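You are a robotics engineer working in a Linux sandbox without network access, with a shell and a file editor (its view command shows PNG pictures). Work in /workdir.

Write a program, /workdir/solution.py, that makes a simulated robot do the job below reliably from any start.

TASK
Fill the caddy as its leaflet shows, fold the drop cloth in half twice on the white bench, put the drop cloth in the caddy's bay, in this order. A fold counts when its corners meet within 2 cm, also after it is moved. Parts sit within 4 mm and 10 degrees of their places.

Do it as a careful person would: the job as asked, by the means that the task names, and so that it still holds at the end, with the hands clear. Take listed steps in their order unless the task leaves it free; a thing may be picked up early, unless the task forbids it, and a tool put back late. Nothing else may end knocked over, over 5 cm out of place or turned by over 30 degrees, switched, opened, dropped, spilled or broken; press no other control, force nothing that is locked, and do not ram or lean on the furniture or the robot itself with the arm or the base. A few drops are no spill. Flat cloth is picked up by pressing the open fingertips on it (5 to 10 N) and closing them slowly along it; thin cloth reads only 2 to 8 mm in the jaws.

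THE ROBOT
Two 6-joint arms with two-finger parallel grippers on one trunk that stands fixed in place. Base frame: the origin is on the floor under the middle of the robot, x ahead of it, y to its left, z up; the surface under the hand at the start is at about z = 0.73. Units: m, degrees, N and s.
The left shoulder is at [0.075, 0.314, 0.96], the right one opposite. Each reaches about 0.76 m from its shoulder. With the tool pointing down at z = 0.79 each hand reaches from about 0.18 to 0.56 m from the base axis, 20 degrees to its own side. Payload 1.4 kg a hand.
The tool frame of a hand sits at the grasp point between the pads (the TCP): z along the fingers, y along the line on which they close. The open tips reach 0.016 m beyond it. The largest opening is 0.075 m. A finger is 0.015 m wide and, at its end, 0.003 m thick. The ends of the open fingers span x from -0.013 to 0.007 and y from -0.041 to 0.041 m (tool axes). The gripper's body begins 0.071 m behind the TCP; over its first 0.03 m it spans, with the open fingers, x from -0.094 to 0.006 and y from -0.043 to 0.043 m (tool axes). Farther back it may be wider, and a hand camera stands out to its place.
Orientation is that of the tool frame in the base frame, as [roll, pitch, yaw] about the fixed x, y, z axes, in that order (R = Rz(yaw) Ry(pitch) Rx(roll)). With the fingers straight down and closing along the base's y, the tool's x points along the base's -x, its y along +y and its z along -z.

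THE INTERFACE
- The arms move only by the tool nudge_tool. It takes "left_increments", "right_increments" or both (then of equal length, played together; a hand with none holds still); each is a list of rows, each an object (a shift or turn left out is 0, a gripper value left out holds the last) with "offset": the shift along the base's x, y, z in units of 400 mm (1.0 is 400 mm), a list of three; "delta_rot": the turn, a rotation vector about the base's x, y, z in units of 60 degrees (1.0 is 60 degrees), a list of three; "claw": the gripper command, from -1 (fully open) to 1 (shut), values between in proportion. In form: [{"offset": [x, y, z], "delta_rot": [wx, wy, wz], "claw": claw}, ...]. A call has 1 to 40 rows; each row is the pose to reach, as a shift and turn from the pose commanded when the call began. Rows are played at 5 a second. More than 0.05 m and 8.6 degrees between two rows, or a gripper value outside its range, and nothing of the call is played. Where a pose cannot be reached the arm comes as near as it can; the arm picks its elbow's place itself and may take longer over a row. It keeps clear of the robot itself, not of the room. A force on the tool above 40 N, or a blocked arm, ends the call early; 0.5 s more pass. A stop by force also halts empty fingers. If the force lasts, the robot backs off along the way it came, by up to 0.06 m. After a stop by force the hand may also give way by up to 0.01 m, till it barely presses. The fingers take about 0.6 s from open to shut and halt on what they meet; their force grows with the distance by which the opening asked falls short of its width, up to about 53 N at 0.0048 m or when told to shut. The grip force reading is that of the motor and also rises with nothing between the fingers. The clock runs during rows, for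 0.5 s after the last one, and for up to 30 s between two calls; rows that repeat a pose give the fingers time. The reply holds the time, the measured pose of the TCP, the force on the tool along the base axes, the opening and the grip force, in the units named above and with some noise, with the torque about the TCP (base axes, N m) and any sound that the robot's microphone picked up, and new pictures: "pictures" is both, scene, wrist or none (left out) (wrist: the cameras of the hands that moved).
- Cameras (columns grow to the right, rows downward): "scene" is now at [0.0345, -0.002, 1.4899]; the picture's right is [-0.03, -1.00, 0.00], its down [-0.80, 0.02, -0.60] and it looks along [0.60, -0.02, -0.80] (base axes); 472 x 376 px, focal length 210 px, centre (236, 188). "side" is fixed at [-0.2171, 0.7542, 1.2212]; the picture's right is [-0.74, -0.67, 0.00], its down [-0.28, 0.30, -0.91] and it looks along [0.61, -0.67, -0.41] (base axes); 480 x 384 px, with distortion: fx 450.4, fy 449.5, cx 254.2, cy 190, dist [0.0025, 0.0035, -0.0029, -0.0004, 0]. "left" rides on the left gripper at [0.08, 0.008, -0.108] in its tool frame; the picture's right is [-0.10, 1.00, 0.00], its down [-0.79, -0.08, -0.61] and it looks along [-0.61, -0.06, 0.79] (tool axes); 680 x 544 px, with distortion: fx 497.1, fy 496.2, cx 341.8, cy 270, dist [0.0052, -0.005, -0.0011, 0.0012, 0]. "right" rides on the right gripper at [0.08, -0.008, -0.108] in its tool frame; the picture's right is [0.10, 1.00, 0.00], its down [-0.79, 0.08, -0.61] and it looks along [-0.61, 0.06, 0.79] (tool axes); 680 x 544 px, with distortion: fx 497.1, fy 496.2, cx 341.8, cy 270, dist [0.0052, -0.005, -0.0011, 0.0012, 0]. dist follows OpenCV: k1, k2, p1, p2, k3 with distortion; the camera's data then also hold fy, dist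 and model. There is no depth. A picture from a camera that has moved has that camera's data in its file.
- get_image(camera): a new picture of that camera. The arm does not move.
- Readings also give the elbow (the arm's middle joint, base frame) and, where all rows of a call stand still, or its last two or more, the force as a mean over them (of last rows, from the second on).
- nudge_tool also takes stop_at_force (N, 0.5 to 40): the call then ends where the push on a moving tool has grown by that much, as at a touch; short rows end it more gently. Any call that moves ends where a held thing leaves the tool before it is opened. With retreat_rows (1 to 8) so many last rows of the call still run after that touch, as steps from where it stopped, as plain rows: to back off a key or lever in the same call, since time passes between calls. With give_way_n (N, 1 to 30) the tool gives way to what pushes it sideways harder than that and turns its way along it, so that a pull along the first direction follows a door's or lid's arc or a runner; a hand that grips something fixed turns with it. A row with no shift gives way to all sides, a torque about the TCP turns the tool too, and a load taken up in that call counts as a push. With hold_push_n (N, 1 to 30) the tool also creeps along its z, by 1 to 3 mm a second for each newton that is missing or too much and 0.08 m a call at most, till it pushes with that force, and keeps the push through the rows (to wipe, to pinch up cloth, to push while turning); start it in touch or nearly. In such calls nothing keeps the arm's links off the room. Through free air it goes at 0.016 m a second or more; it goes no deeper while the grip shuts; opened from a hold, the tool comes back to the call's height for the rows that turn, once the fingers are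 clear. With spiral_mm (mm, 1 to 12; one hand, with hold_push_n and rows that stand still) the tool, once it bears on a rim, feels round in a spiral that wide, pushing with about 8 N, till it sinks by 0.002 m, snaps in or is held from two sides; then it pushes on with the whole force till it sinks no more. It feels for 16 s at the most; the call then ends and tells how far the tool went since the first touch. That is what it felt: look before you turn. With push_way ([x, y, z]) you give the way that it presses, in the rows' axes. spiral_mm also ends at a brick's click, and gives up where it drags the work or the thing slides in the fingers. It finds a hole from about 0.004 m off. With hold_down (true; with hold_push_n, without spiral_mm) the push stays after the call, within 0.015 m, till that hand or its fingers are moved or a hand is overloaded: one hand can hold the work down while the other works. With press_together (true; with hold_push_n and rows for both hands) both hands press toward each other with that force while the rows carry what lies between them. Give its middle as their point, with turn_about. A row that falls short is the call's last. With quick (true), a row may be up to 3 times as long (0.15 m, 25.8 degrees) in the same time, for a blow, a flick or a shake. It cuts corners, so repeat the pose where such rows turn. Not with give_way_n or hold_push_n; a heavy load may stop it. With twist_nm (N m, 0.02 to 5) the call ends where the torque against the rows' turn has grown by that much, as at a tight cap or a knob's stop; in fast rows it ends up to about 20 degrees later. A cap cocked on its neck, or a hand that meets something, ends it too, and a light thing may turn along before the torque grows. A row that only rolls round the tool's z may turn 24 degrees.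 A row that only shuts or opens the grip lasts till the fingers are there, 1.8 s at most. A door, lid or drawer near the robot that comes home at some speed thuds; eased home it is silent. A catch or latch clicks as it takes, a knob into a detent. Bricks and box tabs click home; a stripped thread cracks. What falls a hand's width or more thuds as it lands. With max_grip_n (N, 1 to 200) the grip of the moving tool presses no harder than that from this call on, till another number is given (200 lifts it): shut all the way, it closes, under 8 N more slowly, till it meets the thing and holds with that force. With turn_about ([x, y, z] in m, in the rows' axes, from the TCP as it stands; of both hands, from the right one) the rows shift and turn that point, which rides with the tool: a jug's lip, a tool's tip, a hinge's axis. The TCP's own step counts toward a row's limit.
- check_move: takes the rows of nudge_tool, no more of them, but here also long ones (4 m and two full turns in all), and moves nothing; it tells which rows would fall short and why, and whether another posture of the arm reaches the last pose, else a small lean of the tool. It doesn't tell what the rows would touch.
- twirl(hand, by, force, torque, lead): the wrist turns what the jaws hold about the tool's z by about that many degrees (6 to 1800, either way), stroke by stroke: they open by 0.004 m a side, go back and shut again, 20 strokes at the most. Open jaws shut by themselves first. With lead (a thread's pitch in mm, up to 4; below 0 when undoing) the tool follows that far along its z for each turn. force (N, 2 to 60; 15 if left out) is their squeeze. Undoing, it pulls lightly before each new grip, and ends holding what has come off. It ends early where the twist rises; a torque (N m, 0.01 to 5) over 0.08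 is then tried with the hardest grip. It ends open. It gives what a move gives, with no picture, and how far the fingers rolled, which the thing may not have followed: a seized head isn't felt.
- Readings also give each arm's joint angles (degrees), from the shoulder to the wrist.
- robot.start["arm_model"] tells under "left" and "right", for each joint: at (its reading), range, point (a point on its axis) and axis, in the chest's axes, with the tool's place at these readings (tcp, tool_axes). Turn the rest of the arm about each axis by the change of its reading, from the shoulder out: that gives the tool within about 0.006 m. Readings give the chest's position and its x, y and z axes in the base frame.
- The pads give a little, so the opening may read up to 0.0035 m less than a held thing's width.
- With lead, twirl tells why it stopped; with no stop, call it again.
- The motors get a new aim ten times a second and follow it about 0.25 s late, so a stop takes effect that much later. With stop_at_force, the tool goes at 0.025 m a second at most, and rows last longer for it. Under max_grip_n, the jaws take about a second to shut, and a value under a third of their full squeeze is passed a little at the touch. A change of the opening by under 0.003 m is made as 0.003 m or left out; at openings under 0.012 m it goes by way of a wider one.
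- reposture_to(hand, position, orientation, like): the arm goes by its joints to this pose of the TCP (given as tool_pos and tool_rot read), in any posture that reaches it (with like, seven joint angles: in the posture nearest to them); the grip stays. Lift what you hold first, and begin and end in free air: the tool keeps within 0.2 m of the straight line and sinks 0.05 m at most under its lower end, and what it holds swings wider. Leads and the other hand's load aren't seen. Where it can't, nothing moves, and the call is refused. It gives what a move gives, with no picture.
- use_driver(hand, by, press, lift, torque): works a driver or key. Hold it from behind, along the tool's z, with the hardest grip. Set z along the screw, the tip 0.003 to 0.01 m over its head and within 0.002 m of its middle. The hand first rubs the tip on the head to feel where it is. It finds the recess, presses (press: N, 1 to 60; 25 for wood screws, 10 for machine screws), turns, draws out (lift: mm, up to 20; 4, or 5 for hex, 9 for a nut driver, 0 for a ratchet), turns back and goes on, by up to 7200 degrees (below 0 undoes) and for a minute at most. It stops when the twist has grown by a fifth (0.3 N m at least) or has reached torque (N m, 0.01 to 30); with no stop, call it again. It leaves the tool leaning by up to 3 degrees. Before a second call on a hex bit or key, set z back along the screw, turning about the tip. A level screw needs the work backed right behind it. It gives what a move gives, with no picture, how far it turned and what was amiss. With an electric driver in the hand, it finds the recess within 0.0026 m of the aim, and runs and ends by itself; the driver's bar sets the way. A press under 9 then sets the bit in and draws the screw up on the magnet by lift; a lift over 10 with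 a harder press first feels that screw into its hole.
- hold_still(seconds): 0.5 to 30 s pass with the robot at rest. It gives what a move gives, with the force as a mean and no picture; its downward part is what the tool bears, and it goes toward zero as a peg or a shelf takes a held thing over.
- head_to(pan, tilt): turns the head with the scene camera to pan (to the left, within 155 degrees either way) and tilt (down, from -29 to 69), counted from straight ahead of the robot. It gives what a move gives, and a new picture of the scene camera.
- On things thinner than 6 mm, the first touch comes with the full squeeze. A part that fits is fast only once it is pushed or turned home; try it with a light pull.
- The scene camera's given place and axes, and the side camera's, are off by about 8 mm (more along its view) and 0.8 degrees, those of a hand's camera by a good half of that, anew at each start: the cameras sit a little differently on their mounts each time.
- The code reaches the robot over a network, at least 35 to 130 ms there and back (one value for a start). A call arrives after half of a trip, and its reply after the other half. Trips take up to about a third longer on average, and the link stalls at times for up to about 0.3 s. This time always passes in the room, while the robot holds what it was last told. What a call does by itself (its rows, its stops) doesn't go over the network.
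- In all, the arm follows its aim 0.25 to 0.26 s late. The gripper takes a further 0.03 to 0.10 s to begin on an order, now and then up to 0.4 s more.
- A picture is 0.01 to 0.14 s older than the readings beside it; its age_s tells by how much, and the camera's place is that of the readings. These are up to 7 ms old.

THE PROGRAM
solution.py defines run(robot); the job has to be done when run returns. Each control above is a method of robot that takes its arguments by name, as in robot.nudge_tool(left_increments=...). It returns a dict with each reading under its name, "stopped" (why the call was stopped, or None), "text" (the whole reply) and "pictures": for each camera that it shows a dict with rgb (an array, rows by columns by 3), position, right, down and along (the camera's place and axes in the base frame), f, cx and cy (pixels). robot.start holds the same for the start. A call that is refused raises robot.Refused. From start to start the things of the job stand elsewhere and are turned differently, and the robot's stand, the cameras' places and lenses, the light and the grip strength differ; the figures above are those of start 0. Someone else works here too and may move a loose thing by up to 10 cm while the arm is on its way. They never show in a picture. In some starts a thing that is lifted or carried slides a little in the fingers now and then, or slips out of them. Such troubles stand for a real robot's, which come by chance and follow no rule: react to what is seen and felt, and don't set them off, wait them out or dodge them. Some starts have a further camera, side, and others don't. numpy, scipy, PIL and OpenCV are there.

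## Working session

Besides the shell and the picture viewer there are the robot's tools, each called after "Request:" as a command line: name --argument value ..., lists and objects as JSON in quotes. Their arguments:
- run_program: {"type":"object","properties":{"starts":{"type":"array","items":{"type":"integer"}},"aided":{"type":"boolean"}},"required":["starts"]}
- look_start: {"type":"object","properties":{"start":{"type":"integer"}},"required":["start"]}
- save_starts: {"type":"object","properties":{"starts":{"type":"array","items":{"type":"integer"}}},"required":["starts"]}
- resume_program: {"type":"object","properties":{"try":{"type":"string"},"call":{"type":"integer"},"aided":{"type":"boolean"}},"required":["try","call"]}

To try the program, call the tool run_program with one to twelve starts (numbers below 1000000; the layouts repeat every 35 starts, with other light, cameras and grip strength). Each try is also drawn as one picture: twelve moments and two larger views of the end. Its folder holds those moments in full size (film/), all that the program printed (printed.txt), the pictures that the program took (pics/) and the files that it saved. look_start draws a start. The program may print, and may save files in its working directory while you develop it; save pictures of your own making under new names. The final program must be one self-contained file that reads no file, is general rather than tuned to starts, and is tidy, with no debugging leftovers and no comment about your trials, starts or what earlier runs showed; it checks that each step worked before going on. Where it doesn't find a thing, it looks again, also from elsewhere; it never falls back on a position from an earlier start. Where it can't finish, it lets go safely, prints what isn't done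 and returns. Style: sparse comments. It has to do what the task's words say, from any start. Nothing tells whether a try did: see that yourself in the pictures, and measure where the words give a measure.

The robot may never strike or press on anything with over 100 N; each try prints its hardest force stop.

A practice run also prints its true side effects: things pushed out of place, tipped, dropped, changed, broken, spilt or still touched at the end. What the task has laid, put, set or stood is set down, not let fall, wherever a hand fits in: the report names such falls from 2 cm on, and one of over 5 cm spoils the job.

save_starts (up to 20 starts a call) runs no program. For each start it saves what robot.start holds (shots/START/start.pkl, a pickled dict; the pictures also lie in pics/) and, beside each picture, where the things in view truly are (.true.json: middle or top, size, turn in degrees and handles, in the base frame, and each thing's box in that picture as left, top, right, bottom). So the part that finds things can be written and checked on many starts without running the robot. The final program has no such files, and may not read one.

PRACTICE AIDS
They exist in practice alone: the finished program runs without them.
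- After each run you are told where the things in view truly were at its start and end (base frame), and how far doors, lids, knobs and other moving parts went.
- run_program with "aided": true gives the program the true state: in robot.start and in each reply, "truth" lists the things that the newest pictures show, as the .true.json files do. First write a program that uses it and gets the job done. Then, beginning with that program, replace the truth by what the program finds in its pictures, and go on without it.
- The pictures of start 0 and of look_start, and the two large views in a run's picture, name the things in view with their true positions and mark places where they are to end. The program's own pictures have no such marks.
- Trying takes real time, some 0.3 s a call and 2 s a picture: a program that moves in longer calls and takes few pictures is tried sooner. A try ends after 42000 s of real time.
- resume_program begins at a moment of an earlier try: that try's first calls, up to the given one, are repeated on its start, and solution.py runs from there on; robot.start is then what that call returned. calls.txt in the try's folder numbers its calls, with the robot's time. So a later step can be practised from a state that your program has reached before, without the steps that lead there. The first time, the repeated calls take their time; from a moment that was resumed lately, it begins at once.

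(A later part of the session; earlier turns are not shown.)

```bash
cd /workdir; cat src/i_fill.py
```

```text
# --------------------------------------------------------- filling the caddy

LIFT = np.eye(6)[1]
PROBES = np.array([(0, 0), (0, 0), (0, 0), (-1, 0), (1, 0), (0, 1), (0, -1)]) * 0.0013


class Filler(Worker):
    """Brings pots and brushes to the caddy."""

    def glance(self, arm):
        return Tints(self.picture(arm), self.world)

    def clear_of_others(self, picture, part):
        """The picture with what stands before the part masked."""
        eye = picture.view.p
        return picture.without(other for other in self.world.parts.values()
                               if other.name != part.name and norm((other.middle - eye)[:2]) < norm((part.middle - eye)[:2]))

    def recheck(self, part, pictures):
        return find_near(part, [self.clear_of_others(picture, part) for picture in pictures])

    def notice(self, name, pictures, centre, reach, least=SURE):
        """Look for the part round centre and remember where it is. Gives how sure that is."""
        if not pictures:
            return 0
        parts = self.world.parts
        found = [self.recheck(parts[name], pictures)] if name in parts else []
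        if found and norm(found[0].middle - parts[name].middle) < 0.005:
            found[0].score *= 1.4
        if not found or found[0].score < 1.5 * SURE:
            found += [part for part in find_part(name, pictures, self.world, centre, reach) if not found or part.score > 1.3 * found[0].score]
        others = [other for other in parts.values() if other.name != name]
        found = [part for part in found if all(other.distance(part.middle) > 0.01 * (not other.is_pot) for other in others)]
        best = max(found, key=lambda part: part.score, default=None)
        log('   notice', name, best and f'{best.middle} {best.axis.round(2)} {best.score:.2f} {best.rival:.2f}')  #D
        if best is None or best.score < least:
            return 0
        parts[name] = best.levelled()
        return best.score

    def look_at(self, spot, distance, pitch, arm=None, swing=0):
        """Pictures of a spot on the bench: one, or none if the arm finds no place for it."""
        arm = arm or (self.left if spot[1] > 0 else self.right)
        pose = self.viewpoint(arm, spot, distance, swing, pitch, lowest=0.85)
        with suppress(Trouble):
            if pose:
                self.travel({arm: pose}, openings={arm: OPEN}, rest=1, pictures='wrist')
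                return [self.glance(arm)]
        return []

    def search(self, name):
        """Look for a part from above, first where it was last seen and then all over the bench, till it is clearly seen."""
        world = self.world
        x = world.sheet.place[0]
        last = world.parts[name].middle if name in world.parts else np.array([x - 0.2, world.board.place[1], BENCH])
        spots = [np.array([x + dx, y, BENCH]) for dx in (-0.19, 0, 0.15) for y in (-0.55, -0.35, -0.15, 0.05, 0.25, 0.45)]
        best = 0, None
        for spot in [last] + sorted(spots, key=lambda spot: norm(spot - last)):
            score = self.notice(name, self.look_at(spot, 0.32, 0), spot, 0.2, SURE / 2)
            if 0 < score < 1.5 * SURE:
                spot = world.parts[name].middle
                score = self.notice(name, self.look_at(spot, 0.2, 15), spot, 0.05)
            if score >= 1.5 * SURE:
                return
            best = max(best, (score, world.parts.pop(name, None)), key=lambda option: option[0])
        if not best[0]:
            raise Trouble(f'{Part(name, last)} was not found')
        world.parts[name] = best[1]

    def roomy_opening(self, part, p, R):
        """The widest opening with which the fingers get to and from a grasp."""
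        points = np.linspace(p, stand_off(p, R)[0], 4)
        for gap in (0.011, 0.009, 0.007, 0.005):
            if self.world.clearance(hand_spheres(2 * (part.radius + gap)), points, R, (part.name,)).min() > 0.004:
                break
        return 2 * (part.radius + gap)

    def confirm(self, arm, part):
        """Look at the part and its neighbours from close by. Gives the part, or None if it is somewhere else."""
        world, pictures, pose, opening = self.world, [self.glance(arm)], arm.pose(), arm.opening
        if not self.notice(part.name, pictures, part.middle, 0.12, 1.4 * SURE):
            self.search(part.name)
            if norm(world.parts[part.name].middle - part.middle) > 0.006:
                return None
            self.travel({arm: pose}, openings={arm: opening})
        for other in list(world.parts.values()):
            if other.name != part.name and other.name not in world.done and other.distance(part.middle) < 0.07:
                other = self.recheck(other, pictures)
                if other.score > 2 * SURE:
                    world.parts[other.name] = other.levelled()
        seen = world.parts[part.name]
        return seen if norm(seen.middle - part.middle) < 0.015 and seen.axis @ part.axis > 0.97 else None

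    def take(self, arm, held):
        """Pick the part up. Gives how it lies in the hand, or None if it has to be planned anew."""
        world, part = self.world, self.world.parts[held.name]
        spin = SPINS[comfort(world, arm, [held], part, 0.006).argmax()]
        p, R = arm.attempt = holding(held, part, spin)
        self.travel({arm: stand_off(p, R)}, openings={arm: self.roomy_opening(part, p, R)}, rest=1, pictures='wrist')
        note(self, 'hover', arm)  #D
        part = self.confirm(arm, part)
        if part is None:
            return None
        p, R = holding(held, part, spin)
        halfway, opening = (p + stand_off(p, R)[0]) / 2, self.roomy_opening(part, p, R)
        if world.clearance(hand_spheres(opening), np.array([p, halfway]), R, (part.name,)).min() < -0.002:
            return None
        arrived = self.move({arm: arm.line([(halfway, R), (p, R)])}, 0.3, {arm: opening})
        if arrived and norm(arm.pose()[0] - p) > 0.003:
            arrived = self.reach({arm: (p, R)}, 0.003, 2, 0.2)
        log('   grasp miss', (1000 * (p - arm.pose()[0]) @ R).round(1), arrived)  #D
        if norm(arm.pose()[0] - p) > 0.005 + 0.003 * arrived:
            self.move({arm: arm.line([stand_off(p, R)])}, 0.3)
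            raise Blocked(f'the {arm.name} hand did not get to {part}')
        self.grip({arm: 0}, max_grip_n=28 if part.is_pot else 36)
        note(self, 'gripped', arm)  #D
        p, R = arm.pose()
        if abs(arm.width - 2 * part.radius + 0.0015) > 0.004:
            self.let_go(arm, part)
            raise Trouble(f'the fingers missed {part}')
        guess = part.seen_from(p, R)
        guess.foot[1] = guess.axis[1] = guess.sunk = 0
        self.move({arm: arm.line([lifted(p, R, part.sunk)])}, 0.25, rest=1, pictures='wrist')
        note(self, 'lifted', arm)  #D
        return self.inspect(arm, guess, 1.1)[0]

    def inspect(self, arm, held, trust=1.4):
        """How the part lies in the hand now, and the picture that shows it."""
        if arm.width < 1.4 * held.radius:
            raise Dropped
        picture = self.glance(arm)
        seen, score = find_held(held, self.clear_of_others(picture, held.moved(*arm.pose())), trust)
        log('   held', (1000 * seen.foot).round(1), '%.1f' % np.degrees(pitch_of(seen)), 'moved', (1000 * (seen.foot - held.foot)).round(1), '%.2f' % score)  #D
        return seen if score > 0.12 else held, picture.view

    def let_go(self, arm, part):
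        self.ease(arm)
        p, R = arm.pose()
        self.grip({arm: self.roomy_opening(part, p, R)}, 3)
        log('   opening moved', (1000 * (arm.pose()[0] - p)).round(1))  #D
        self.move({arm: arm.line([stand_off(p, R)])}, 0.3, rest=1, pictures='wrist')
        note(self, 'left', arm)  #D

    def poise(self, arm, held, p, R, height):
        """Go to where the shoulder alone would lower the hand by that height to the pose."""
        lever = norm((p + R @ held.foot - arm.base)[:2]) - SHOULDER[0]
        pose = arm.pose(arm.joints(p, R) - LIFT * height / lever)
        if not self.move({arm: arm.line([pose])}, 0.25, rest=1, pictures='wrist') and norm(arm.pose()[0] - pose[0]) > 0.006:
            raise Blocked(f'the {arm.name} hand was stopped on its way down')

    def set_down(self, arm, held, target, spin):
        """Lower the part by the shoulder until that lags behind, and let go."""
        self.travel({arm: holding(held, target, spin, 0.03)}, held, rest=1, pictures='wrist')
        note(self, 'above', arm)  #D
        held = self.inspect(arm, held)[0]
        p, R = holding(held, target, spin)
        self.poise(arm, held, p, R, 0.015)
        for _ in range(6):
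            before, was = arm.q[1], arm.pose()[0][2] - p[2]
            step = np.clip(was - 0.004, 0, 0.008) / -arm.jacobian(target.foot)[2, 1] + 0.016
            self.inch(arm, step * LIFT, free=False)
            log('   down', (1000 * (arm.pose()[0] - p)).round(1), 'short %.2f' % np.degrees(before + step - arm.q[1]), np.degrees(held.moved(*arm.pose()).axis[:2]).round(1))  #D
            height = arm.pose()[0][2] - p[2]
            if height < -0.015 or was - 0.0015 < height < 0.004 or before + step - arm.q[1] > 0.008 + 0.008 * (height > 0.008):
                break
        if height > 0.016:
            self.move({arm: arm.line([(p + 0.04 * UP, R)])}, 0.25)
            raise Blocked(f'something is in the way of {held}')
        part = self.world.parts[held.name] = held.moved(*arm.pose()).levelled()
        self.let_go(arm, part)
        self.notice(held.name, [self.glance(arm)], part.middle, 0.1)

    def enter(self, arm, held, seat, spin):
        """Bring the part's foot into its hole: the wrist aims, the shoulder lowers. Gives the grip and seat, or None."""
        first, bias, misses, aimings = held, np.zeros(3), 0, 0
        self.poise(arm, held, *holding(held, seat, spin, DEPTH), 0.007)
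        while misses < len(PROBES):
            held, view = self.inspect(arm, held)
            if held.axis @ first.axis < 0.95 or norm(held.middle - first.middle) > 0.015:
                break
            part = held.moved(*arm.pose())
            seat = find_seat(part, view, self.world) or seat
            ahead = unit((part.foot - view.p) * [1, 1, 0])
            wanted = seat.along(DEPTH - 0.0007) + PROBES[misses] @ [ahead, np.cross(UP, ahead)]
            J, steps = arm.jacobian(part.foot), np.zeros(6)
            steps[[1, 3, 4]] = np.linalg.solve(J[:, [1, 3, 4]], wanted - part.foot - bias)
            tilt = norm(np.cross(held.moved(*arm.pose(arm.q + steps)).axis, UP))
            height, lever = -steps[1] * J[2, 1], -J[2, 1]
            errors = np.abs(steps) * norm(J, axis=0) * (1 - LIFT)
            log('   aim h %.1f' % (1000 * height), 'wrist', (1000 * steps * norm(J, axis=0))[3:5].round(1), 'tilt %.1f' % np.degrees(tilt), 'lag', np.degrees(arm.lag[[1, 3, 4]]).round(2).tolist())  #D
            aimings += 1
            if aimings > 9:
                misses, aimings = misses + 1, 0
            elif height < 0.0015:
                self.inch(arm, (height - 0.006) / lever * LIFT, free=False, pictures='wrist')
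            elif tilt > 0.045 + 0.005 * aimings or errors.max() > 0.012:
                self.poise(arm, held, *holding(held, seat, spin, DEPTH), 0.007)
            elif errors.max() > 0.0006 + 0.0001 * aimings or height > 0.014:
                steps[1] = (height > 0.012) * (height - 0.007) / lever
                self.inch(arm, steps * (errors > 0.0005) + steps * LIFT, pictures='wrist')
            else:
                self.inch(arm, (steps[1] + 0.016 + 0.001 / lever) * LIFT, free=False, pictures='wrist')
                view, part = self.picture(arm), held.moved(*arm.pose())
                seat, foot = find_seat(part, view, self.world) or seat, part.foot
                off = foot + bias - seat.along(DEPTH)
                log('TRY', held.name, misses, aimings, 'r %.2f' % lever, 'aimed', (1000 * steps * norm(J, axis=0))[3:5].round(1), 'at', (1000 * np.array([off @ ahead, off @ np.cross(UP, ahead), off[2]])).round(1), 'IN' if off[2] < -0.0022 else 'OUT', 'lag2 %.2f' % np.degrees(arm.aim[1] - arm.q[1] - arm.lag[1].sum()))  #D
                if off[2] < -0.0022 and self.push_home(arm, held, seat, spin):
                    return held, seat
                if abs(off[2]) < 0.004:
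                    bias -= 0.6 * (foot - view.p) * (off[2] + 0.0005) / (foot - view.p)[2]
                misses, aimings = misses + 1, 0
                self.inch(arm, (min(off[2], 0) - 0.006) / lever * LIFT, free=False, pictures='wrist')
        return None

    def push_home(self, arm, held, seat, spin):
        """Lower the part to the bottom of its hole; False if it sticks, and then it is drawn out again."""
        p, R = holding(held, seat, spin)
        for lift, most in ((0.008, 0.016), (-0.003, 0.011), (-0.007, 0.006)):
            self.move({arm: arm.line([(p + lift * UP, R)])}, 0.15, free=False)
            left = held.moved(*arm.pose()).foot[2] - seat.foot[2]
            log('   push', '%.1f' % (1000 * left), (1000 * (arm.pose()[0] - p)).round(1))  #D
            if left > most or norm((arm.pose()[0] - p)[:2]) > 0.006:
                self.move({arm: arm.line([(p + (DEPTH + 0.004) * UP, R)])}, 0.2, free=False)
                return False
            if left < 0.003:
                break
        return True

    def insert(self, arm, held, spin):
        """Seat the part. Gives how it lies in the hand if that has to be planned anew."""
        world, name = self.world, held.name
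        planned = world.seat(name)
        self.travel({arm: holding(held, planned, spin, DEPTH + 0.03)}, held, rest=1, pictures='wrist')
        note(self, 'over', arm)  #D
        seen, view = self.inspect(arm, held)
        seat = find_seat(seen.moved(*arm.pose()), view, world)
        log('   seat', seat and (1000 * (seat.foot - planned.foot)).round(1))  #D
        if seat is None:
            self.refind_caddy(view)
            raise Trouble(f'the hole for {held} cannot be seen')
        if norm(seat.foot - planned.foot) > 0.02 or seen.axis @ held.axis < 0.98:
            return seen
        result = self.enter(arm, seen, seat, spin)
        if result is None:
            raise Trouble(f'{held} does not go into its hole')
        world.parts[name] = result[1]
        self.let_go(arm, result[1])
        return None

    def check_seated(self, arm, name):
        """Look at the part in the caddy, from other sides if it is hidden."""
        world = self.world
        others = (picture for swing in (0, 45, -45) for picture in self.look_at(world.seat(name).middle, 0.2, 10, arm, swing))
        for picture in chain([self.glance(arm)], others):
            seat = find_seat(world.seat(name), picture.view, world) or world.seat(name)
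            part = self.recheck(seat, [picture])
            log('SEATED', name, (1000 * (part.middle - seat.middle)).round(1), part.axis, '%.2f' % part.score, 't %.0f' % self.reply['time'])  #D
            if part.score > 0.1 and norm(np.cross(part.middle - seat.middle, unit(seat.middle - picture.view.p))) < 0.0035 and part.axis[2] > 0.99:
                world.parts[name] = seat
                world.done.add(name)
                return
            if part.score > 2 * SURE:
                world.parts[name] = part
                return
        self.search(name)

    def refind_caddy(self, *views):
        """Where the caddy stands now: roughly by the head camera, and closely by these pictures of a hand."""
        world = self.world
        caddy = follow_landmark(world.caddy, self.look_round(-35, 55), radians(np.arange(-42, 43, 6)))
        fitted, share = fit_landmark(caddy, views, 0.03) if views else (caddy, 0)
        log('   caddy', (1000 * (fitted.place - world.caddy.place)).round(), '%.2f' % share)  #D
        world.caddy.place = (fitted if share > 0.45 else caddy).place
        world.parts.update({name: world.seat(name) for name in world.done})

    def rise(self, arm):
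        p, R = arm.pose()
        with suppress(Trouble):
            self.move({arm: arm.line([arm.raised(p, R, p[2] + 0.025)])}, 0.3, free=False)

    def deliver(self, arm, held, target):
        """Put the held part on the target, or else on the next best place. Gives where it went."""
        world, source = self.world, self.world.parts[held.name]
        for attempt in range(8):
            move = attempt < 4 and move_to(world, arm, [(held, 1)], world.seat(held.name) if target.sunk else target)
            move = move or best_move(world, source, {arm: [(held, 1)]}, range(attempt >= 4, 4))
            if move is None:
                break
            arm.attempt = holding(held, move.target, move.spin)
            with arm.wary():
                held = self.insert(arm, held, move.spin) if move.target.sunk else self.set_down(arm, held, move.target, move.spin)
            if held is None:
                return move.target
            self.rise(arm)
        raise Trouble(f'there is no place for {held}')

    def advance(self, name):
        """Bring the part one move nearer to its seat. False if no hand gets at it."""
        world = self.world
        if name not in world.parts:
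            self.search(name)
        move, held = plan_move(world, world.parts[name]), None
        if move is None:
            log('NOPLAN', name)  #D
            self.search(name)
            move = plan_move(world, world.parts[name])
        if move is None:
            return False
        log('MOVE', name, move.arm.name, 'pitch %.0f' % np.degrees(pitch_of(move.held)), 'worth %.3f' % move.worth, move.target.foot, 't %.0f' % self.reply['time'])  #D
        try:
            with move.arm.wary():
                held = self.take(move.arm, move.held)
            if held and self.deliver(move.arm, held, move.target).sunk:
                self.check_seated(move.arm, name)
        except Dropped:
            log('DROPPED', name)  #D
            self.grip({move.arm: OPEN})
            world.parts[name] = Part(name, at_height(move.arm.pose()[0], BENCH))
            self.search(name)
        return True

    def find_pots(self, views):
        pictures = [Tints(view, self.world) for view in views]
        for name in sorted(PAINTS, key='white'.__eq__):
            self.notice(name, pictures, self.world.board.frame[0], 0.28, SURE / 2)

    def fill(self):
        world = self.world
        for name in [name for name in PAINTS if name not in world.parts]:
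            with suppress(Trouble):
                self.search(name)
        farthest_first = sorted(range(3), key=lambda i: -norm(world.seat(i).foot - self.right.base))
        for group in (list(PAINTS), farthest_first):
            for leeway, name in product((0, 0.001, 0.002, 0.004), group):
                world.leeway = leeway
                for arm in self.arms:
                    arm.take_heart()
                try:
                    for _ in range(9):
                        if name in world.done or not self.advance(name):
                            break
                except Trouble:
                    log(traceback.format_exc())  #D
                    if min(arm.opening for arm in self.arms) == 0:
                        raise
            world.leeway = 0
            missing = [str(Part(name, UP)) for name in group if name not in world.done]
            if missing:
                raise Trouble(f'not in the caddy: {", ".join(missing)}')
        self.refind_caddy(*(picture.view for picture in self.look_at(world.caddy.frame[0], 0.36, 10, self.right)))
```

```bash
cd /workdir; cat dev/x21.py dev/x22.py dev/report.py dev/z1.py; cat dev/rec.py; cat /tmp/head.py; cat dev/mkstates.py
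```

```text
exec(open('/workdir/dev/report.py').read())
STARTS = [1, 2, 3, 5, 7, 8, 10, 12, 13, 15, 16, 19]
def run(robot):
    w = fresh_state(Folder, Recorder(robot)); w.first_truth = dict(w.robot.truth); gauge_on(w); t0 = time.time()
    w.world.parts = {('seat', name): w.world.seat(name) for name in Caddy.HOLES} | {i: w.world.brush_at_home(i) for i in range(3)}
    for c in PAINTS:
        t = w.robot.truth.get(c + ' paint pot')
        if t and not isinstance(robot, Fake): w.world.parts[c] = Part(c, w.mine(t['centre']) - [0, 0, .022])
    if isinstance(robot, Fake): w.world.parts = {name: w.world.seat(name) for name in Caddy.HOLES}
    try:
        quarter = w.fold_again(w.fold_once())
        w.take_corners(quarter); w.stow(); w.park(*w.arms)
    except Exception: log(traceback.format_exc()); print('ERR')
    finally: log('real %.0f sim %.0f' % (time.time() - t0, w.reply['time']))
exec(open('/workdir/dev/report.py').read())
import json
STARTS = [1, 2, 3, 5, 7, 8, 10, 12, 13, 15, 16, 19]
VARY = {}
_src = open('/workdir/src/p_cloth.py').read(); exec(_src[_src.index('def fit_attitudes'):_src.index('def first_site')].replace('lacks.max() < 0.004', 'lacks.max() < 0.012').replace('max_nfev=40', 'max_nfev=25'))
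ZERO = dict(pull=0, tilt=0, leanL=0, leanR=0, rollL=0, rollR=0, yawL=0, skew=0, depth=30, speed=.25)
def draw(rng):
    u = rng.uniform
    return dict(pull=u(-8, 9), tilt=u(-20, 20), leanL=u(-18, 8), leanR=u(-12, 8), rollL=u(-20, 35), rollR=u(-20, 35), yawL=u(-20, 20), skew=u(-35, 35), depth=u(10, 48), speed=np.exp(u(np.log(.1), np.log(.7))))
class Scan(Folder):
    def state(s):
        (pl, al), (pr, ar) = present(s.left), present(s.right); u = unit(at_height(pr - pl, 0)); v = s.way
        return np.r_[1000 * (norm(pl - pr) - s.span), 1000 * (pl - pr)[2], np.degrees([wrap(al[0] - bearing(u)), al[1:] @ u[:2], -al[1:] @ v[:2], wrap(ar[0] - bearing(-u)), -ar[1:] @ u[:2], -ar[1:] @ v[:2]])]
    def grab_base(s):
        (pl, al), (pr, ar) = present(s.left), present(s.right); u = unit(at_height(pr - pl, 0)); s.span = norm(at_height(pr - pl, 0))
        s.base = {s.left: (wrap(al[0] - bearing(u)), al[1:] @ u[:2]), s.right: (wrap(ar[0] - bearing(-u)), -ar[1:] @ u[:2])}
    def corners(s):
        c = true_corners(s)
        return np.zeros((4, 3)) if c is None else 1000 * (c - c.mean(0)) @ np.c_[s.u, s.way, UP]
    def result(s, tag, V, st, hang):
        c = s.corners(); sp = max(norm(p - q) for p in c for q in c)
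        e, xo = (c[3] - c[0] + c[2] - c[1])[:2] / 2
        log('   SCAN', json.dumps(dict(tag=tag, n=s.robot.n, V=V, state=np.round(st, 1).tolist(), hang=hang.round(1).tolist(), laid=c.round(1).tolist(), e=-e, xo=xo, spread=sp, w=[a.width for a in s.arms])))
        return -e, xo, sp
    def redrape(s, tag, hang, goal, drag, V):
        way, u = s.way, s.u
        begin, top = goal - (hang + drag + 0.02) * way, BENCH + hang + 0.024
        low = top + abs(V['tilt']) / 2000
        bent = at_height(begin + 0.04 * way + 0.04 * np.tan(radians(V['skew'])) * u, top - 0.012 - V['depth'] / 1000); end = at_height(goal, BENCH + 0.009)
        cs = np.array([end, at_height(goal - .4 * hang * way, BENCH + .5 * hang), at_height(goal - .8 * hang * way, BENCH + .9 * hang), at_height(begin, low + .008), at_height(begin, low - .012), *np.linspace(bent, end, 5)])
        odd = np.array([0, .4, .8, 1, 1, 1, .7, .4, .2, 0]); tips, wishes = {}, {}
        for arm, k in ((s.left, 'L'), (s.right, 'R')):
            inward = u * arm.side; yaw0, lean0 = s.base[arm]
            t = cs - np.outer(s.span / 2 + odd * V['pull'] / 2000, inward) + np.outer(odd * V['tilt'] / 2000 * arm.side, UP)
            roll = radians(odd * V['roll' + k] + 35 * np.array([1, .6, .2, 0, 0, 0, .25, .5, .75, 1]))
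            lean = np.outer(lean0 + radians(odd * V['lean' + k]), inward) - np.outer(roll, way)
            w = np.c_[unwound(arm, t[4], bearing(inward) + yaw0) + radians(odd * V['yawL']) * (k == 'L'), lean[:, :2]]
            t[0], w[0] = present(arm); w[:, 0] = w[0, 0] + wrap(w[:, 0] - w[0, 0]); tips[arm], wishes[arm] = t, w
        poses = s.plan(tips, wishes, np.array([(10, 10, 10)] + [(.8, .4, .4)] * 2 + [(1.6, 1.2, 1.2)] * 3 + [(.8, .4, .4)] * 4), 0)
        s.move({a: a.line(list(zip(p, R))[1:4]) for a, (p, R) in poses.items()}, .6, rest=2)
        s.move({a: a.line([(p[4], R[4])]) for a, (p, R) in poses.items()}, .25, rest=2)
        st, hung = s.state(), s.corners()
        s.move({a: a.line([(p[5], R[5])]) for a, (p, R) in poses.items()}, V['speed'])
        s.move({a: a.line(list(zip(p, R))[6:]) for a, (p, R) in poses.items()}, .45, rest=1)
        if min(a.width for a in s.arms) < EMPTY: raise Trouble('slipped')
        return s.result(tag, V, st, hung)
    def drape(s, hang, goal, way, spin, drag):
        first = hang > .15; s.grab_base(); s.way = way
        super().drape(hang, goal, way, spin, drag)
        s.u = unit(at_height(present(s.right)[0] - present(s.left)[0], 0)); s.u = unit(s.u - (s.u @ way) * way)
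        tag = 'one' if first else 'two'; e, xo, sp = s.result(tag + '0', ZERO, np.zeros(8), np.zeros((4, 3)))
        if not first and sp > 70: raise Trouble('no catch')
        tried = []
        for i in range(7 if first else 12):
            V = draw(s.rng) if first or i not in (0, 11) else ZERO
            try: e, xo, sp = s.redrape(tag, hang, goal, drag, V)
            except Trouble as t:
                log('   >> skip', t)
                if 'room' not in str(t) and 'reach' not in str(t): raise
                continue
            tried.append((abs(e) + .25 * abs(xo), i, V))
        if first:
            for _, _, V in (sorted(tried)[:2] * 2)[:3]:
                if abs(e) < 1 and -2 < xo < 6: break
                e, xo, sp = s.redrape('one', hang, goal, drag, V)
            s.e = e / 1000
    def fold_again(s, half):
        site = second_site(s.world, s.right); yaw, way = site.place[2], level(site.place[2] + pi / 2)
        poses = s.set_fingers(half, {s.right: ((0.178, -0.0005, 0.003), pi, 26, 0.043), s.left: ((VARY['x'], s.e / 2 - .0003, 0.002), 0, 27, 0.0405)}, 9)
        s.pinch(poses, 9)
        s.drape(0.128, site.world([0.0915, 0.135, 0]), way, yaw - half.place[2], 0.025)
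def run(robot):
    k = STARTS.index(START); VARY['x'] = (.016, .019)[k % 2]; log('   >>', VARY)
    w = fresh_state(Scan, Recorder(robot)); w.first_truth = dict(w.robot.truth); gauge_on(w); t0 = time.time(); w.rng = np.random.default_rng(START)
    w.world.parts = {('seat', name): w.world.seat(name) for name in Caddy.HOLES} | {i: w.world.brush_at_home(i) for i in range(3)}
    for c in PAINTS:
        t = w.robot.truth.get(c + ' paint pot')
        if t and not isinstance(robot, Fake): w.world.parts[c] = Part(c, w.mine(t['centre']) - [0, 0, .022])
    if isinstance(robot, Fake): w.world.parts = {name: w.world.seat(name) for name in Caddy.HOLES}
    try: w.fold_again(w.fold_once(w.find_sheet()))
    except Exception: log(traceback.format_exc()); print('ERR')
    finally: log('real %.0f sim %.0f' % (time.time() - t0, w.reply['time']))
ints = lambda a: str((1000 * np.asarray(a)).round().astype(int).tolist()).replace(' ', '')
tenths = lambda a: str((1000 * np.asarray(a)).round(1).tolist()).replace(' ', '')
def spread(c): return round(1000 * max(norm(p - q) for p in c for q in c))
def true_corners(w, cams=None):
    "corners in the program's frame, or None without aid"
    if not w.robot.truth or isinstance(w.robot, Fake): return None
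    for c in cams or (('side',) if 'side' in w.robot.start['pictures'] else ('scene',)):
        w.robot.get_image(camera=c)
    return w.mine(np.array(w.robot.truth['drop cloth']['own_corners']))
def report(w, tag, *a):
    t = '%d t%.0f' % (w.robot.n, w.reply['time'])
    if tag == 'over':
        log('  ', t, 'over', [tenths((present(h)[0] - s) @ np.c_[level(x[0]), level(x[0] + pi / 2), UP]) for h, (s, x) in a[0].items()])
        if len(a[0]) == 1 and w.robot.truth and not isinstance(w.robot, Fake): w.robot.get_image(camera=next(iter(a[0])).name)
        return
    if tag == 'set':
        h, mark, seen, spot = a
        return log('   >>', t, 'set', h.name[0], 'seen', None if seen is None else tenths(seen - spot), 'read', tenths(mark.local(present(h)[0]) - spot), 'F %.0f w %.1f' % (h.force[2], 1000 * h.width))
    if tag in ('led', 'bench', 'again', 'pinched') and w.robot.truth and not isinstance(w.robot, Fake): w.robot.get_image(camera='left')
    if tag == 'carried' and a[0] in (8, 12) and len(a[1]) == 2:
        (pl, al), (pr, ar) = present(w.left), present(w.right); u = unit(at_height(pr - pl, 0)); v = np.cross(UP, u); v *= np.sign(v @ (a[1][w.left][0][12] - a[1][w.left][0][8]))
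        log('   STATE', a[0], np.r_[1000 * norm(pl - pr), 1000 * (pl - pr)[2], np.degrees([wrap(al[0] - bearing(u)), al[1:] @ u[:2], -al[1:] @ v[:2], wrap(ar[0] - bearing(-u)), -ar[1:] @ u[:2], -ar[1:] @ v[:2]])].round().astype(int).tolist())
    if tag == 'carried' and a[0] not in (3, 11, 12): return
    if tag == 'located' and w.robot.truth and not isinstance(w.robot, Fake): c = w.mine(np.array(w.robot.truth['drop cloth']['own_corners']))
    else: c = true_corners(w)
    widths = 'w ' + tenths([h.width for h in w.arms])
    if tag == 'located': w.mark = a[0]; widths = '%s %s share %.2f' % (type(a[0]).__name__, a[0].place, a[1])
    if c is None: return log('   >>', t, tag, widths)
    if tag == 'located':
        loc = w.mark.local(c); kind = type(w.mark)
        if kind is Sheet: loc -= np.array([[-1, 1, 0], [-1, -1, 0], [1, -1, 0], [1, 1, 0]]) * [*Sheet.HALF, 0]
        if kind is Half: loc -= np.array([[0, 1, 0], [0, -1, 0], [0, -1, 0], [0, 1, 0]]) * [*Sheet.HALF, 0]
        log('   >>', t, tag, widths, tenths(loc[:, :2]), spread(c) if kind is Quarter else 'xo,e ' + tenths((loc[3] - loc[0] + loc[2] - loc[1])[:2] / 2) if kind is Half else ''); w.before = c
    elif tag in ('pinched', 'led'):
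        log('   >>', t, tag, widths, 'moved', ints((c - w.before) @ w.mark.frame[1][:, :2])); w.before = c
    elif tag == 'corners':
        log('   >>', t, tag, a[0], widths, spread(c), ints((c - present(w.right)[0]) @ w.right.pose()[1])); w.robot.get_image(camera='right')
    elif tag == 'bay':
        log('   >>', t, 'BAY', spread(c), ints(w.world.caddy.local(c) - [0, .055, 0]))
    else:
        log('   >>', t, tag, a[0] if a else '', widths, spread(c), ints(c - c.mean(0)), 'z', ints(c[:, 2].min() - BENCH))
def gauge_on(w):
    if not w.robot.truth: return
    oc = np.array(w.first_truth['drop cloth']['own_corners']); true = Sheet([*oc.mean(0)[:2], bearing(oc[3] + oc[2] - oc[0] - oc[1])]); sh = Sheet(w.world.sheet.place)
    w.mine = lambda p: sh.world(true.local(np.array(p)))


LIMIT = 1900
class Logged(Helper):
    def get_bearings(s):
        s.first_truth = dict(s.robot.truth); super().get_bearings(); dump_state(s); gauge_on(s)
        for a in s.arms: log(a.name, 'tilt', a.tilt, 'shift', a.shift, 'offsets', np.degrees(a.offsets))
    def fill(s):
        try: super().fill()
        except Exception as e:
            if isinstance(e, TimeoutError): raise
            log(traceback.format_exc()); print('FILL', repr(e)); s.retire()
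        log('FILLED real %.0f sim %.0f' % (time.time() - s.t0, s.reply['time']), len(s.world.done)); dump_state(s, 'filled')
def run(robot):
    w = Logged(Recorder(robot)); w.t0 = time.time(); todo = [1, 2, 3, 4]
    try: w.work(todo)
    except Exception as e: log(traceback.format_exc()); print(todo, repr(e))
    try: w.retire()
    except Exception: log(traceback.format_exc()); print('ERR retire')
    log('real %.0f sim %.0f' % (time.time() - w.t0, w.reply['time']))
_note = note
def note(w, tag, *arms):
    _note(w, tag, *arms)
    t = w.robot.truth.get('drop cloth')
    if not t or tag == 'closed': return
    c = np.array(t['own_corners'])
    if hasattr(w, 'was') and np.abs(c - w.was).max() > .0025: log('   CLOTH', tag, ints(c - w.was))
    w.was = c


# ---- development harness (not part of the final program)
import os, pickle, time, traceback
np.set_printoptions(precision=4, suppress=True, linewidth=170)
START = int(os.getcwd().split('start')[-1]) if 'start' in os.getcwd() else -1
_LOG = None; LIMIT = 1e9
def log(*a):
    global _LOG
    if _LOG is None: _LOG = open('log.txt', 'w') if START >= 0 else __import__('sys').stdout
    print(*a, file=_LOG, flush=True)
class Recorder:
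    def __init__(s, robot):
        s._r = robot; s.start = robot.start; s.Refused = robot.Refused; s.n = 0
        s.f = open('calls.pkl', 'wb'); s._dump('start', {}, robot.start); s.truth = {}; s._truth(robot.start)
    def _truth(s, r):
        t = r.get('truth') or []
        if isinstance(t, dict): t = t.get('things', [])
        if t: s.fresh = t
        for x in t: s.truth[x['name']] = x
    def _dump(s, name, k, r):
        r = dict(r)
        if r.get('pictures'): r['pictures'] = {c: {**p, 'rgb': cv2.imencode('.png', np.asarray(p['rgb']), [cv2.IMWRITE_PNG_COMPRESSION, 1])[1]} for c, p in r['pictures'].items()}
        pickle.dump((name, k, r), s.f); s.f.flush()
    def __getattr__(s, name):
        def call(**k):
            r = getattr(s._r, name)(**k); s.n += 1; s._dump(name, k, r); s._truth(r)
            if r.get('time', 0) > LIMIT: raise TimeoutError
            return r
        return call
def state_of(w):
    return dict(arms=[{k: v for k, v in a.__dict__.items()} for a in w.arms], marks=[m.place for m in (w.world.caddy, w.world.board, w.world.sheet)],
                parts={k: (p.foot, p.axis) for k, p in w.world.parts.items()}, done=w.world.done)
def dump_state(w, name='state'):
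    pickle.dump(state_of(w), open(f'{name}.pkl', 'wb')); log('state', name, 'after call', w.robot.n)
def load_state(cls, robot, path):
    d = pickle.load(open(path, 'rb')); w = cls.__new__(cls); w.robot = robot; w.reply = robot.start; w.sightings = []
    w.left, w.right = w.arms = Arm.__new__(Arm), Arm.__new__(Arm)
    for a, s in zip(w.arms, d['arms']): a.__dict__.update({'tilt': np.array([-.002 * s['side'], .015, 0]), 'attempt': None, 'failures': [], 'shyness': 0, **s})
    w.world = World(*(k(p) for k, p in zip((Caddy, Board, Sheet), d['marks'])), w.arms)
    w.world.parts = {k: Part(k, *v) for k, v in d['parts'].items()}; w.world.done = d['done']
    return w
def corners_now(w, cams=('scene', 'side')):
    for c in cams:
        try: w.robot.get_image(camera=c)
        except Exception: pass
    t = w.robot.truth.get('drop cloth', {}); return np.array(t.get('own_corners', np.zeros((4, 3)))), t.get('top_z'), t.get('lies_open')
def note(w, tag, *arms):
    for a in arms or w.arms:
        p, R = a.pose(); log(w.robot.n, tag, a.name, 'p', p, 'pitch %.1f' % np.degrees(np.arccos(-R[2, 2])), 'F', a.force, 'w %.4f g %.1f' % (a.width, w.reply[a.name + '_grip_force']), 'stop', w.reply['stopped'])
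STIFF = np.array([80, 80, 80, 10, 10, 10.])
def push_aim(a, F):
    p, R, o, ax = forward(a.base, a.q + a.offsets); tau = np.cross(ax, p + R[:, 2] * .014 - o) @ F
    return a.q + a.lag[:, 0] + tau / STIFF + a.lag[:, 1] * np.clip(tau / STIFF / a.lag[:, 1], -1, 1)
def fresh_state(cls, robot):
    w = load_state(cls, robot, f'/workdir/states/s{START}.pkl')
    for a in w.arms:
        a.read(robot.start); a.forget_aim(); a.opening = OPEN; a.lag[:, 1] = radians([0.25, 1.1, 0.8, 0.6, 0.7, 0.7])
    if type(robot).__name__ == 'Fake': robot.arms = {a.name: a for a in w.arms}
    return w
if 'Fake' not in globals(): Fake = int
import sys
exec(open('/workdir/dev/lib.py').read())
exec(open('/workdir/dev/rec.py').read().split('class Recorder')[0].replace("_LOG = open('log.txt', 'w') if START >= 0 else ","_LOG = "))
exec('def state_of'+open('/workdir/dev/rec.py').read().split('def state_of')[1].split('def corners_now')[0])
exec(open('/workdir/dev/lib.py').read())
for s in (0,1,2,3,4,5,6,7,9,12,13,16):
    arms,world,V=pickle.load(open(f'/tmp/sv{s}.pkl','rb'));d=pickle.load(open(f'runs/005_start{s}/state.pkl','rb'))
    for a,x in zip(arms,d['arms']):x.update(offsets=a.offsets,shift=a.shift,eye=a.eye)
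    d['marks']=[m.place for m in (world.caddy,world.board,world.sheet)]
    p,R=gauge(world,s);d['parts']={k:(x.foot,x.axis) for k,x in world.parts.items()};T={t['name']:t for t in truth(s)}
    for n,t in T.items():
        if 'pot' in n:
            ax=UP if t['tilt']<45 else level(radians(t['yaw']));x=Part(n.split()[0],t['centre']-ax*.022,ax).moved(p,R);d['parts'][x.name]=(x.foot,x.axis)
    pickle.dump(d,open(f'states/s{s}.pkl','wb'))
```

```bash
cd /workdir; for n in 20 22 23 24 26 30; do echo "== $n"; grep -E "located Half| led |pinched|carried| bench |located Quarter|corners|BAY|Trouble" runs/043_start$n/printed.txt | cut -c1-260 | tail -14; done
```

```text
== 20
== 22
== 23
== 24
== 26
== 30
```

```bash
cd /workdir; ls runs/043_start20 | head -20; for n in 20 22 23 24 26 29 30; do echo "== $n"; grep -E "located Half| led |pinched|carried| bench |again|located Quarter|corners|BAY|Trouble" runs/043_start$n/log.txt | cut -c1-230 | tail -16; done
```

```text
calls.pkl
calls.txt
filled.pkl
film
film.png
log.txt
pics
printed.txt
solution.py
state.pkl
== 20
   >> 310 t706 carried 3 w [2.2,2.2] 292 [[1,146,-2],[-13,-144,2],[7,-146,1],[6,145,-2]] z 25
   >> 314 t718 carried 12 w [2.2,2.2] 299 [[117,93,1],[-122,-87,2],[-118,-92,0],[123,86,-1]] z 1
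   >> 320 t739 located Half [ 0.3357  0.0821 -0.9345] share 0.89 [[2.8,3.2],[5.3,-0.4],[11.7,-0.2],[12.0,3.9]] xo,e [7.8,0.5]
   >> 353 t790 led w [4.2,43.1] moved [[-10,-20],[-11,18],[-11,18],[-11,-18]]
   >> 356 t793 led w [4.2,3.4] moved [[11,2],[8,-1],[7,0],[11,1]]
   >> 360 t796 pinched w [4.2,3.4] moved [[1,0],[0,-2],[0,-2],[0,0]]
   >> 363 t800 carried 3 w [4.2,3.4] 42 [[17,14,1],[-19,-8,2],[-12,-11,-1],[13,4,0]] z 17
   >> 367 t811 carried 12 w [3.9,3.1] 13 [[0,7,-3],[-6,-3,3],[1,-3,1],[5,-1,-2]] z 1
   >> 375 t838 bench  w [36.4,24.1] 13 [[0,8,-3],[-5,-2,3],[1,-4,1],[5,-1,-2]] z 1
   >> 381 t849 again  w [3.4,24.1] 12 [[0,7,-3],[-6,-2,3],[1,-4,1],[5,-2,-2]] z 1
   >> 384 t855 located Quarter [ 0.3382 -0.0137 -0.2469] share 0.90 [[6.3,11.2],[2.7,1.0],[10.0,0.8],[13.4,3.7]] 12
   >> 392 t869 corners 0 w [2.5,3.9] 18 [[29,9,-1],[21,-3,-11],[27,-6,-6],[25,1,-1]]
   >> 399 t887 carried 3 w [24.4,3.9] 16 [[-4,6,-2],[3,-4,8],[-1,-5,-2],[2,3,-5]] z 295
   >> 402 t900 carried 11 w [24.4,3.9] 17 [[1,5,-6],[3,-2,9],[-5,-3,3],[2,0,-7]] z 25
   >> 405 t903 BAY 9 [[50,-89,7],[45,-92,13],[52,-88,11],[47,-85,9]]
   >> 407 t906 located Quarter [ 0.4327 -0.283   4.2971] share 0.99 [[7.4,-9.3],[4.9,-3.8],[8.2,-11.1],[12.0,-7.2]] 9
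== 22
   >> 311 t738 carried 3 w [2.5,2.5] 295 [[-15,147,-3],[8,-145,2],[13,-147,3],[-7,146,-3]] z 25
   >> 315 t750 carried 12 w [2.5,2.5] 300 [[125,79,1],[-129,-75,2],[-127,-76,0],[132,72,-1]] z 1
   >> 320 t762 located Half [ 0.3777  0.01   -1.0305] share 0.87 [[3.0,3.0],[4.6,0.2],[6.5,1.5],[12.5,5.6]] xo,e [5.7,1.9]
   >> 346 t803 led w [4.0,42.5] moved [[-13,-22],[-8,16],[-8,16],[-13,-20]]
   >> 349 t806 led w [4.0,2.7] moved [[10,3],[12,-1],[12,-1],[9,1]]
   >> 353 t809 pinched w [3.8,2.5] moved [[1,-1],[-1,-2],[-1,-2],[1,-1]]
   >> 356 t814 carried 3 w [3.8,2.5] 44 [[19,14,1],[-19,-8,3],[-13,-10,-2],[14,4,-1]] z 15
   >> 360 t825 carried 12 w [3.8,2.5] 18 [[-1,11,-3],[-5,-1,3],[0,-7,1],[5,-4,-2]] z 1
   >> 368 t848 bench  w [36.0,23.6] 17 [[0,11,-3],[-5,0,2],[-1,-6,1],[6,-4,-2]] z 1
   >> 374 t859 again  w [3.1,23.6] 16 [[0,10,-3],[-5,0,2],[-2,-4,2],[6,-5,-2]] z 1
   >> 377 t864 located Quarter [ 0.3404 -0.0014 -0.245 ] share 0.90 [[4.6,9.4],[2.3,-1.6],[6.2,-4.7],[14.2,-3.6]] 16
   >> 385 t889 corners 0 w [2.5,4.5] 20 [[34,9,-6],[28,-6,-17],[37,0,-11],[34,-6,-5]]
   >> 392 t905 carried 3 w [23.6,4.3] 22 [[0,6,-2],[2,-6,10],[-1,-5,2],[-1,4,-10]] z 283
   >> 395 t918 carried 11 w [23.6,4.7] 27 [[0,0,-5],[-3,4,13],[-3,-2,5],[6,-3,-12]] z 12
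   >> 398 t926 BAY 22 [[65,-71,14],[62,-82,17],[66,-80,17],[68,-60,15]]
   >> 400 t931 located Quarter [ 0.4764 -0.552   6.2762] share 0.94 [[5.0,1.4],[-5.1,6.2],[-4.1,2.2],[15.1,-3.4]] 22
== 23
   >> 307 t711 carried 12 w [2.2,2.5] 300 [[139,51,1],[-142,-45,2],[-140,-48,0],[144,43,-1]] z 1
   >> 312 t732 located Half [ 0.3699  0.1346 -1.2345] share 0.92 [[7.4,1.3],[5.8,-1.8],[8.4,-0.6],[16.3,2.5]] xo,e [5.7,1.2]
   >> 349 t780 led w [3.4,43.4] moved [[-23,-44],[-10,19],[-10,18],[-12,-18]]
   >> 352 t784 led w [3.4,3.1] moved [[7,3],[9,-2],[8,-1],[9,0]]
   >> 356 t786 pinched w [3.1,3.1] moved [[0,1],[2,0],[2,0],[0,0]]
   >> 359 t790 carried 3 w [3.1,3.1] 34 [[8,16,12],[-12,-4,-1],[-7,-10,-6],[10,-2,-4]] z 17
   >> 363 t802 carried 12 w [3.1,3.1] 22 [[-4,13,-2],[-3,-4,3],[2,-7,1],[6,-2,-2]] z 1
   >> 371 t820 bench  w [36.0,24.2] 22 [[-4,13,-2],[-3,-4,3],[2,-7,1],[6,-2,-2]] z 1
   >> 377 t827 again  w [2.2,24.2] 22 [[-4,13,-2],[-3,-4,3],[2,-8,1],[6,-2,-2]] z 1
   >> 380 t833 located Quarter [ 0.3606  0.0737 -0.0665] share 0.94 [[2.1,19.2],[4.4,2.3],[9.6,-1.3],[13.2,4.9]] 22
   >> 388 t849 corners 0 w [2.2,3.7] 18 [[26,10,-6],[26,-6,-16],[32,-5,-10],[30,-6,0]]
   >> 395 t860 corners 0.007 w [2.2,4.7] 26 [[22,12,-10],[27,-11,-21],[31,-10,-19],[31,-8,-6]]
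   >> 402 t878 carried 3 w [24.2,4.7] 20 [[0,12,0],[0,-7,6],[-2,-8,1],[1,3,-8]] z 287
   >> 405 t891 carried 11 w [24.2,4.7] 23 [[3,7,-10],[2,-2,11],[-3,-5,8],[-3,-1,-7]] z 22
   >> 408 t895 BAY 12 [[62,-82,7],[62,-86,12],[67,-87,11],[68,-77,8]]
   >> 410 t897 located Quarter [ 0.3969 -0.2444  4.9198] share 1.00 [[6.4,2.9],[2.5,3.7],[1.5,-1.2],[11.3,-3.2]] 12
== 24
   >> 368 t768 located Half [ 0.4057 -0.0038 -1.1636] share 0.97 [[2.5,-0.7],[4.4,1.8],[5.7,2.3],[9.1,1.9]] xo,e [3.9,1.6]
   >> 394 t805 led w [2.9,43.2] moved [[-11,-17],[-10,19],[-9,16],[-10,-16]]
   >> 402 t829 located Half [ 0.4088 -0.0028 -1.1816] share 0.89 [[0.9,-3.4],[1.5,7.2],[3.0,5.5],[7.4,-0.7]] xo,e [4.0,0.5]
   >> 448 t887 led w [3.1,43.0] moved [[-10,-16],[-10,33],[-7,14],[-9,-18]]
   >> 451 t891 led w [3.1,3.4] moved [[14,3],[7,-4],[8,-2],[13,2]]
   >> 455 t893 pinched w [3.1,3.4] moved [[0,-1],[0,0],[0,0],[0,0]]
   >> 458 t898 carried 3 w [3.1,3.4] 36 [[16,11,0],[-15,-3,10],[-13,-9,-7],[12,1,-4]] z 15
   >> 462 t908 carried 12 w [2.9,3.4] 29 [[3,0,-2],[-10,12,2],[-5,-5,1],[12,-7,0]] z 1
   >> 470 t927 bench  w [35.8,24.2] 29 [[4,1,-2],[-10,11,1],[-6,-5,0],[12,-6,0]] z 1
   >> 476 t933 again  w [2.2,24.2] 28 [[4,1,-2],[-11,9,1],[-5,-5,0],[12,-6,0]] z 1
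   >> 479 t938 located Quarter [ 0.3357 -0.0368 -0.2957] share 0.80 [[19.4,-1.2],[2.7,2.1],[13.8,-10.2],[30.0,-5.3]] 28
   >> 487 t965 corners 0 w [2.2,4.3] 21 [[31,0,-1],[24,-3,-17],[36,-6,-7],[26,-9,2]]
   >> 494 t982 carried 3 w [24.0,4.3] 31 [[-1,7,-2],[2,-5,17],[-5,-6,-2],[3,5,-12]] z 282
   >> 497 t995 carried 11 w [24.0,4.1] 25 [[9,0,-9],[2,-1,15],[-9,3,4],[-2,-2,-10]] z 17
   >> 500 t998 BAY 18 [[57,-89,7],[57,-97,11],[67,-90,12],[61,-80,8]]
   >> 502 t1001 located Quarter [ 0.5003 -0.3608  3.7555] share 0.99 [[10.0,-1.9],[1.4,-2.0],[8.1,-11.6],[18.7,-6.9]] 18
== 26
   >> 315 t737 carried 3 w [2.5,2.2] 297 [[-12,148,0],[7,-148,-1],[8,-147,-1],[-3,147,0]] z 26
   >> 319 t749 carried 12 w [2.5,2.2] 299 [[120,89,0],[-122,-86,2],[-120,-88,0],[123,85,-1]] z 1
   >> 324 t761 located Half [ 0.3158  0.088  -0.9474] share 0.89 [[4.6,2.0],[5.9,-2.0],[8.7,-1.6],[9.6,2.1]] xo,e [3.9,0.3]
   >> 357 t808 led w [3.2,43.2] moved [[-10,-20],[-9,18],[-9,18],[-9,-18]]
   >> 360 t818 led w [3.2,4.6] moved [[10,2],[8,-1],[8,-1],[9,1]]
   >> 364 t820 pinched w [3.2,4.6] moved [[1,1],[0,-2],[-1,-2],[0,0]]
   >> 367 t825 carried 3 w [3.2,4.6] 37 [[15,12,1],[-16,-7,2],[-11,-9,-2],[13,4,-1]] z 16
   >> 371 t835 carried 12 w [3.0,4.6] 23 [[0,12,-2],[-3,-7,2],[0,-11,1],[2,5,0]] z 1
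   >> 379 t855 bench  w [36.2,23.6] 23 [[0,13,-2],[-3,-8,2],[0,-10,0],[2,6,0]] z 1
   >> 385 t862 again  w [3.7,23.6] 17 [[1,9,-3],[-3,-5,2],[0,-8,1],[3,4,-2]] z 1
   >> 388 t868 located Quarter [ 0.3314  0.0127 -0.3322] share 0.96 [[1.9,15.4],[2.6,0.9],[6.8,-2.0],[5.4,11.3]] 18
   >> 396 t890 corners 0 w [3.7,4.6] 10 [[21,3,-18],[25,-3,-21],[29,-3,-17],[21,1,-15]]
   >> 403 t906 carried 3 w [23.7,4.6] 12 [[1,5,1],[-1,-5,2],[-3,-4,-4],[2,4,-1]] z 310
   >> 406 t920 carried 11 w [23.7,4.6] 11 [[1,4,-3],[0,-1,5],[-2,-5,1],[2,2,-4]] z 32
   >> 409 t924 BAY 11 [[53,-92,7],[59,-86,14],[61,-86,12],[53,-89,9]]
   >> 411 t927 located Quarter [ 0.3846 -0.4186  5.1843] share 0.96 [[1.0,8.7],[5.4,1.9],[5.3,-0.3],[4.1,8.2]] 11
== 29
   >> 320 t739 carried 3 w [2.3,2.3] 297 [[0,149,-2],[-5,-148,1],[-3,-148,1],[8,147,-2]] z 26
   >> 324 t750 carried 12 w [2.6,2.3] 299 [[110,101,1],[-112,-98,2],[-111,-101,0],[112,98,-1]] z 1
   >> 329 t763 located Half [ 0.3602  0.0754 -0.8497] share 0.89 [[2.6,1.3],[5.2,-1.9],[8.1,-3.1],[5.4,1.5]] xo,e [2.9,-0.5]
   >> 396 t845 led w [4.0,43.6] moved [[-8,-17],[-9,21],[-9,20],[-7,-18]]
   >> 401 t852 led w [4.0,3.3] moved [[10,1],[9,-1],[9,-1],[8,1]]
   >> 405 t855 pinched w [4.0,3.3] moved [[-1,-1],[1,1],[1,1],[1,-1]]
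   >> 408 t860 carried 3 w [3.6,3.3] 29 [[11,10,-2],[-12,-6,6],[-4,-7,-2],[4,3,-3]] z 14
   >> 412 t871 carried 12 w [3.6,3.3] 14 [[0,6,-3],[-5,3,3],[2,-7,1],[4,-3,-2]] z 1
   >> 420 t889 bench  w [36.3,24.4] 14 [[-1,7,-3],[-6,2,3],[3,-6,1],[4,-3,-2]] z 1
   >> 426 t897 again  w [4.0,24.4] 11 [[0,6,-3],[-5,2,3],[0,-4,1],[4,-3,-2]] z 1
   >> 429 t902 located Quarter [ 0.3496 -0.0428 -0.1261] share 0.85 [[9.7,4.8],[5.2,0.2],[11.0,-5.1],[14.8,-3.6]] 11
   >> 437 t924 corners 0 w [3.6,4.6] 21 [[31,10,-7],[26,-8,-16],[32,-8,-13],[34,-5,-5]]
   >> 444 t942 carried 3 w [23.8,4.6] 17 [[-2,9,-3],[4,-3,7],[-1,-5,1],[-1,0,-5]] z 297
   >> 447 t953 carried 11 w [23.8,4.6] 22 [[0,2,-11],[0,6,11],[1,-3,7],[-2,-4,-6]] z 19
   >> 450 t961 BAY 16 [[-62,66,20],[-60,78,29],[-67,76,31],[-67,71,27]]
   >> 452 t965 located Quarter [ 0.3113 -0.3554 -0.1218] share 0.69 [[15.8,5.9],[3.2,9.4],[5.1,2.5],[9.3,1.1]] 16
== 30
   >> 431 t909 led w [2.2,42.9] moved [[-11,-20],[-12,24],[-12,21],[-11,-20]]
   >> 438 t924 located Half [ 0.3244  0.1552 -0.8264] share 0.78 [[1.2,-4.1],[-3.6,15.7],[-2.2,14.3],[6.1,-0.4]] xo,e [3.2,1.2]
   >> 472 t971 led w [4.1,42.9] moved [[-2,-13],[-2,11],[-3,15],[1,-4]]
   >> 475 t980 led w [4.1,3.3] moved [[9,1],[9,-3],[9,-1],[9,0]]
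   >> 479 t982 pinched w [4.1,3.0] moved [[-1,-1],[-3,-1],[-2,-2],[0,0]]
   >> 482 t987 carried 3 w [4.1,3.0] 36 [[12,9,1],[-10,-2,6],[-10,1,12],[9,-8,-18]] z 2
   >> 486 t997 carried 12 w [3.7,3.3] 35 [[6,22,-1],[-7,-10,0],[-7,-3,-1],[8,-9,4]] z 1
   >> 494 t1016 bench  w [35.5,24.1] 36 [[7,23,-1],[-7,-11,0],[-7,-3,-1],[7,-8,3]] z 1
   >> 500 t1028 again  w [3.0,24.1] 36 [[7,23,-1],[-7,-11,0],[-7,-4,-1],[7,-7,2]] z 1
   >> 503 t1033 located Quarter [ 0.3516 -0.0162 -0.1835] share 0.61 [[8.9,34.4],[1.9,-1.3],[0.7,5.6],[15.0,5.0]] 36
   >> 511 t1051 corners 0 w [2.6,3.3] 46 [[11,24,15],[26,-7,-15],[27,-5,-15],[27,-4,1]]
   >> 517 t1058 corners 0.007 w [2.6,3.7] 44 [[17,22,3],[35,-8,-24],[35,-2,-25],[33,-3,-6]]
   >> 524 t1074 carried 3 w [24.1,3.7] 42 [[19,19,6],[-2,-17,1],[-7,-10,4],[-9,7,-12]] z 291
   >> 527 t1086 carried 11 w [24.1,3.7] 44 [[-11,25,-15],[8,-2,14],[-2,-6,9],[5,-16,-9]] z 8
   >> 530 t1090 BAY 45 [[-44,82,7],[-69,89,11],[-69,90,9],[-86,65,10]]
   >> 532 t1094 located Quarter [ 0.3499 -0.292   0.1468] share 0.74 [[15.9,23.0],[3.0,-0.2],[2.0,-0.1],[22.9,-21.6]] 45
```

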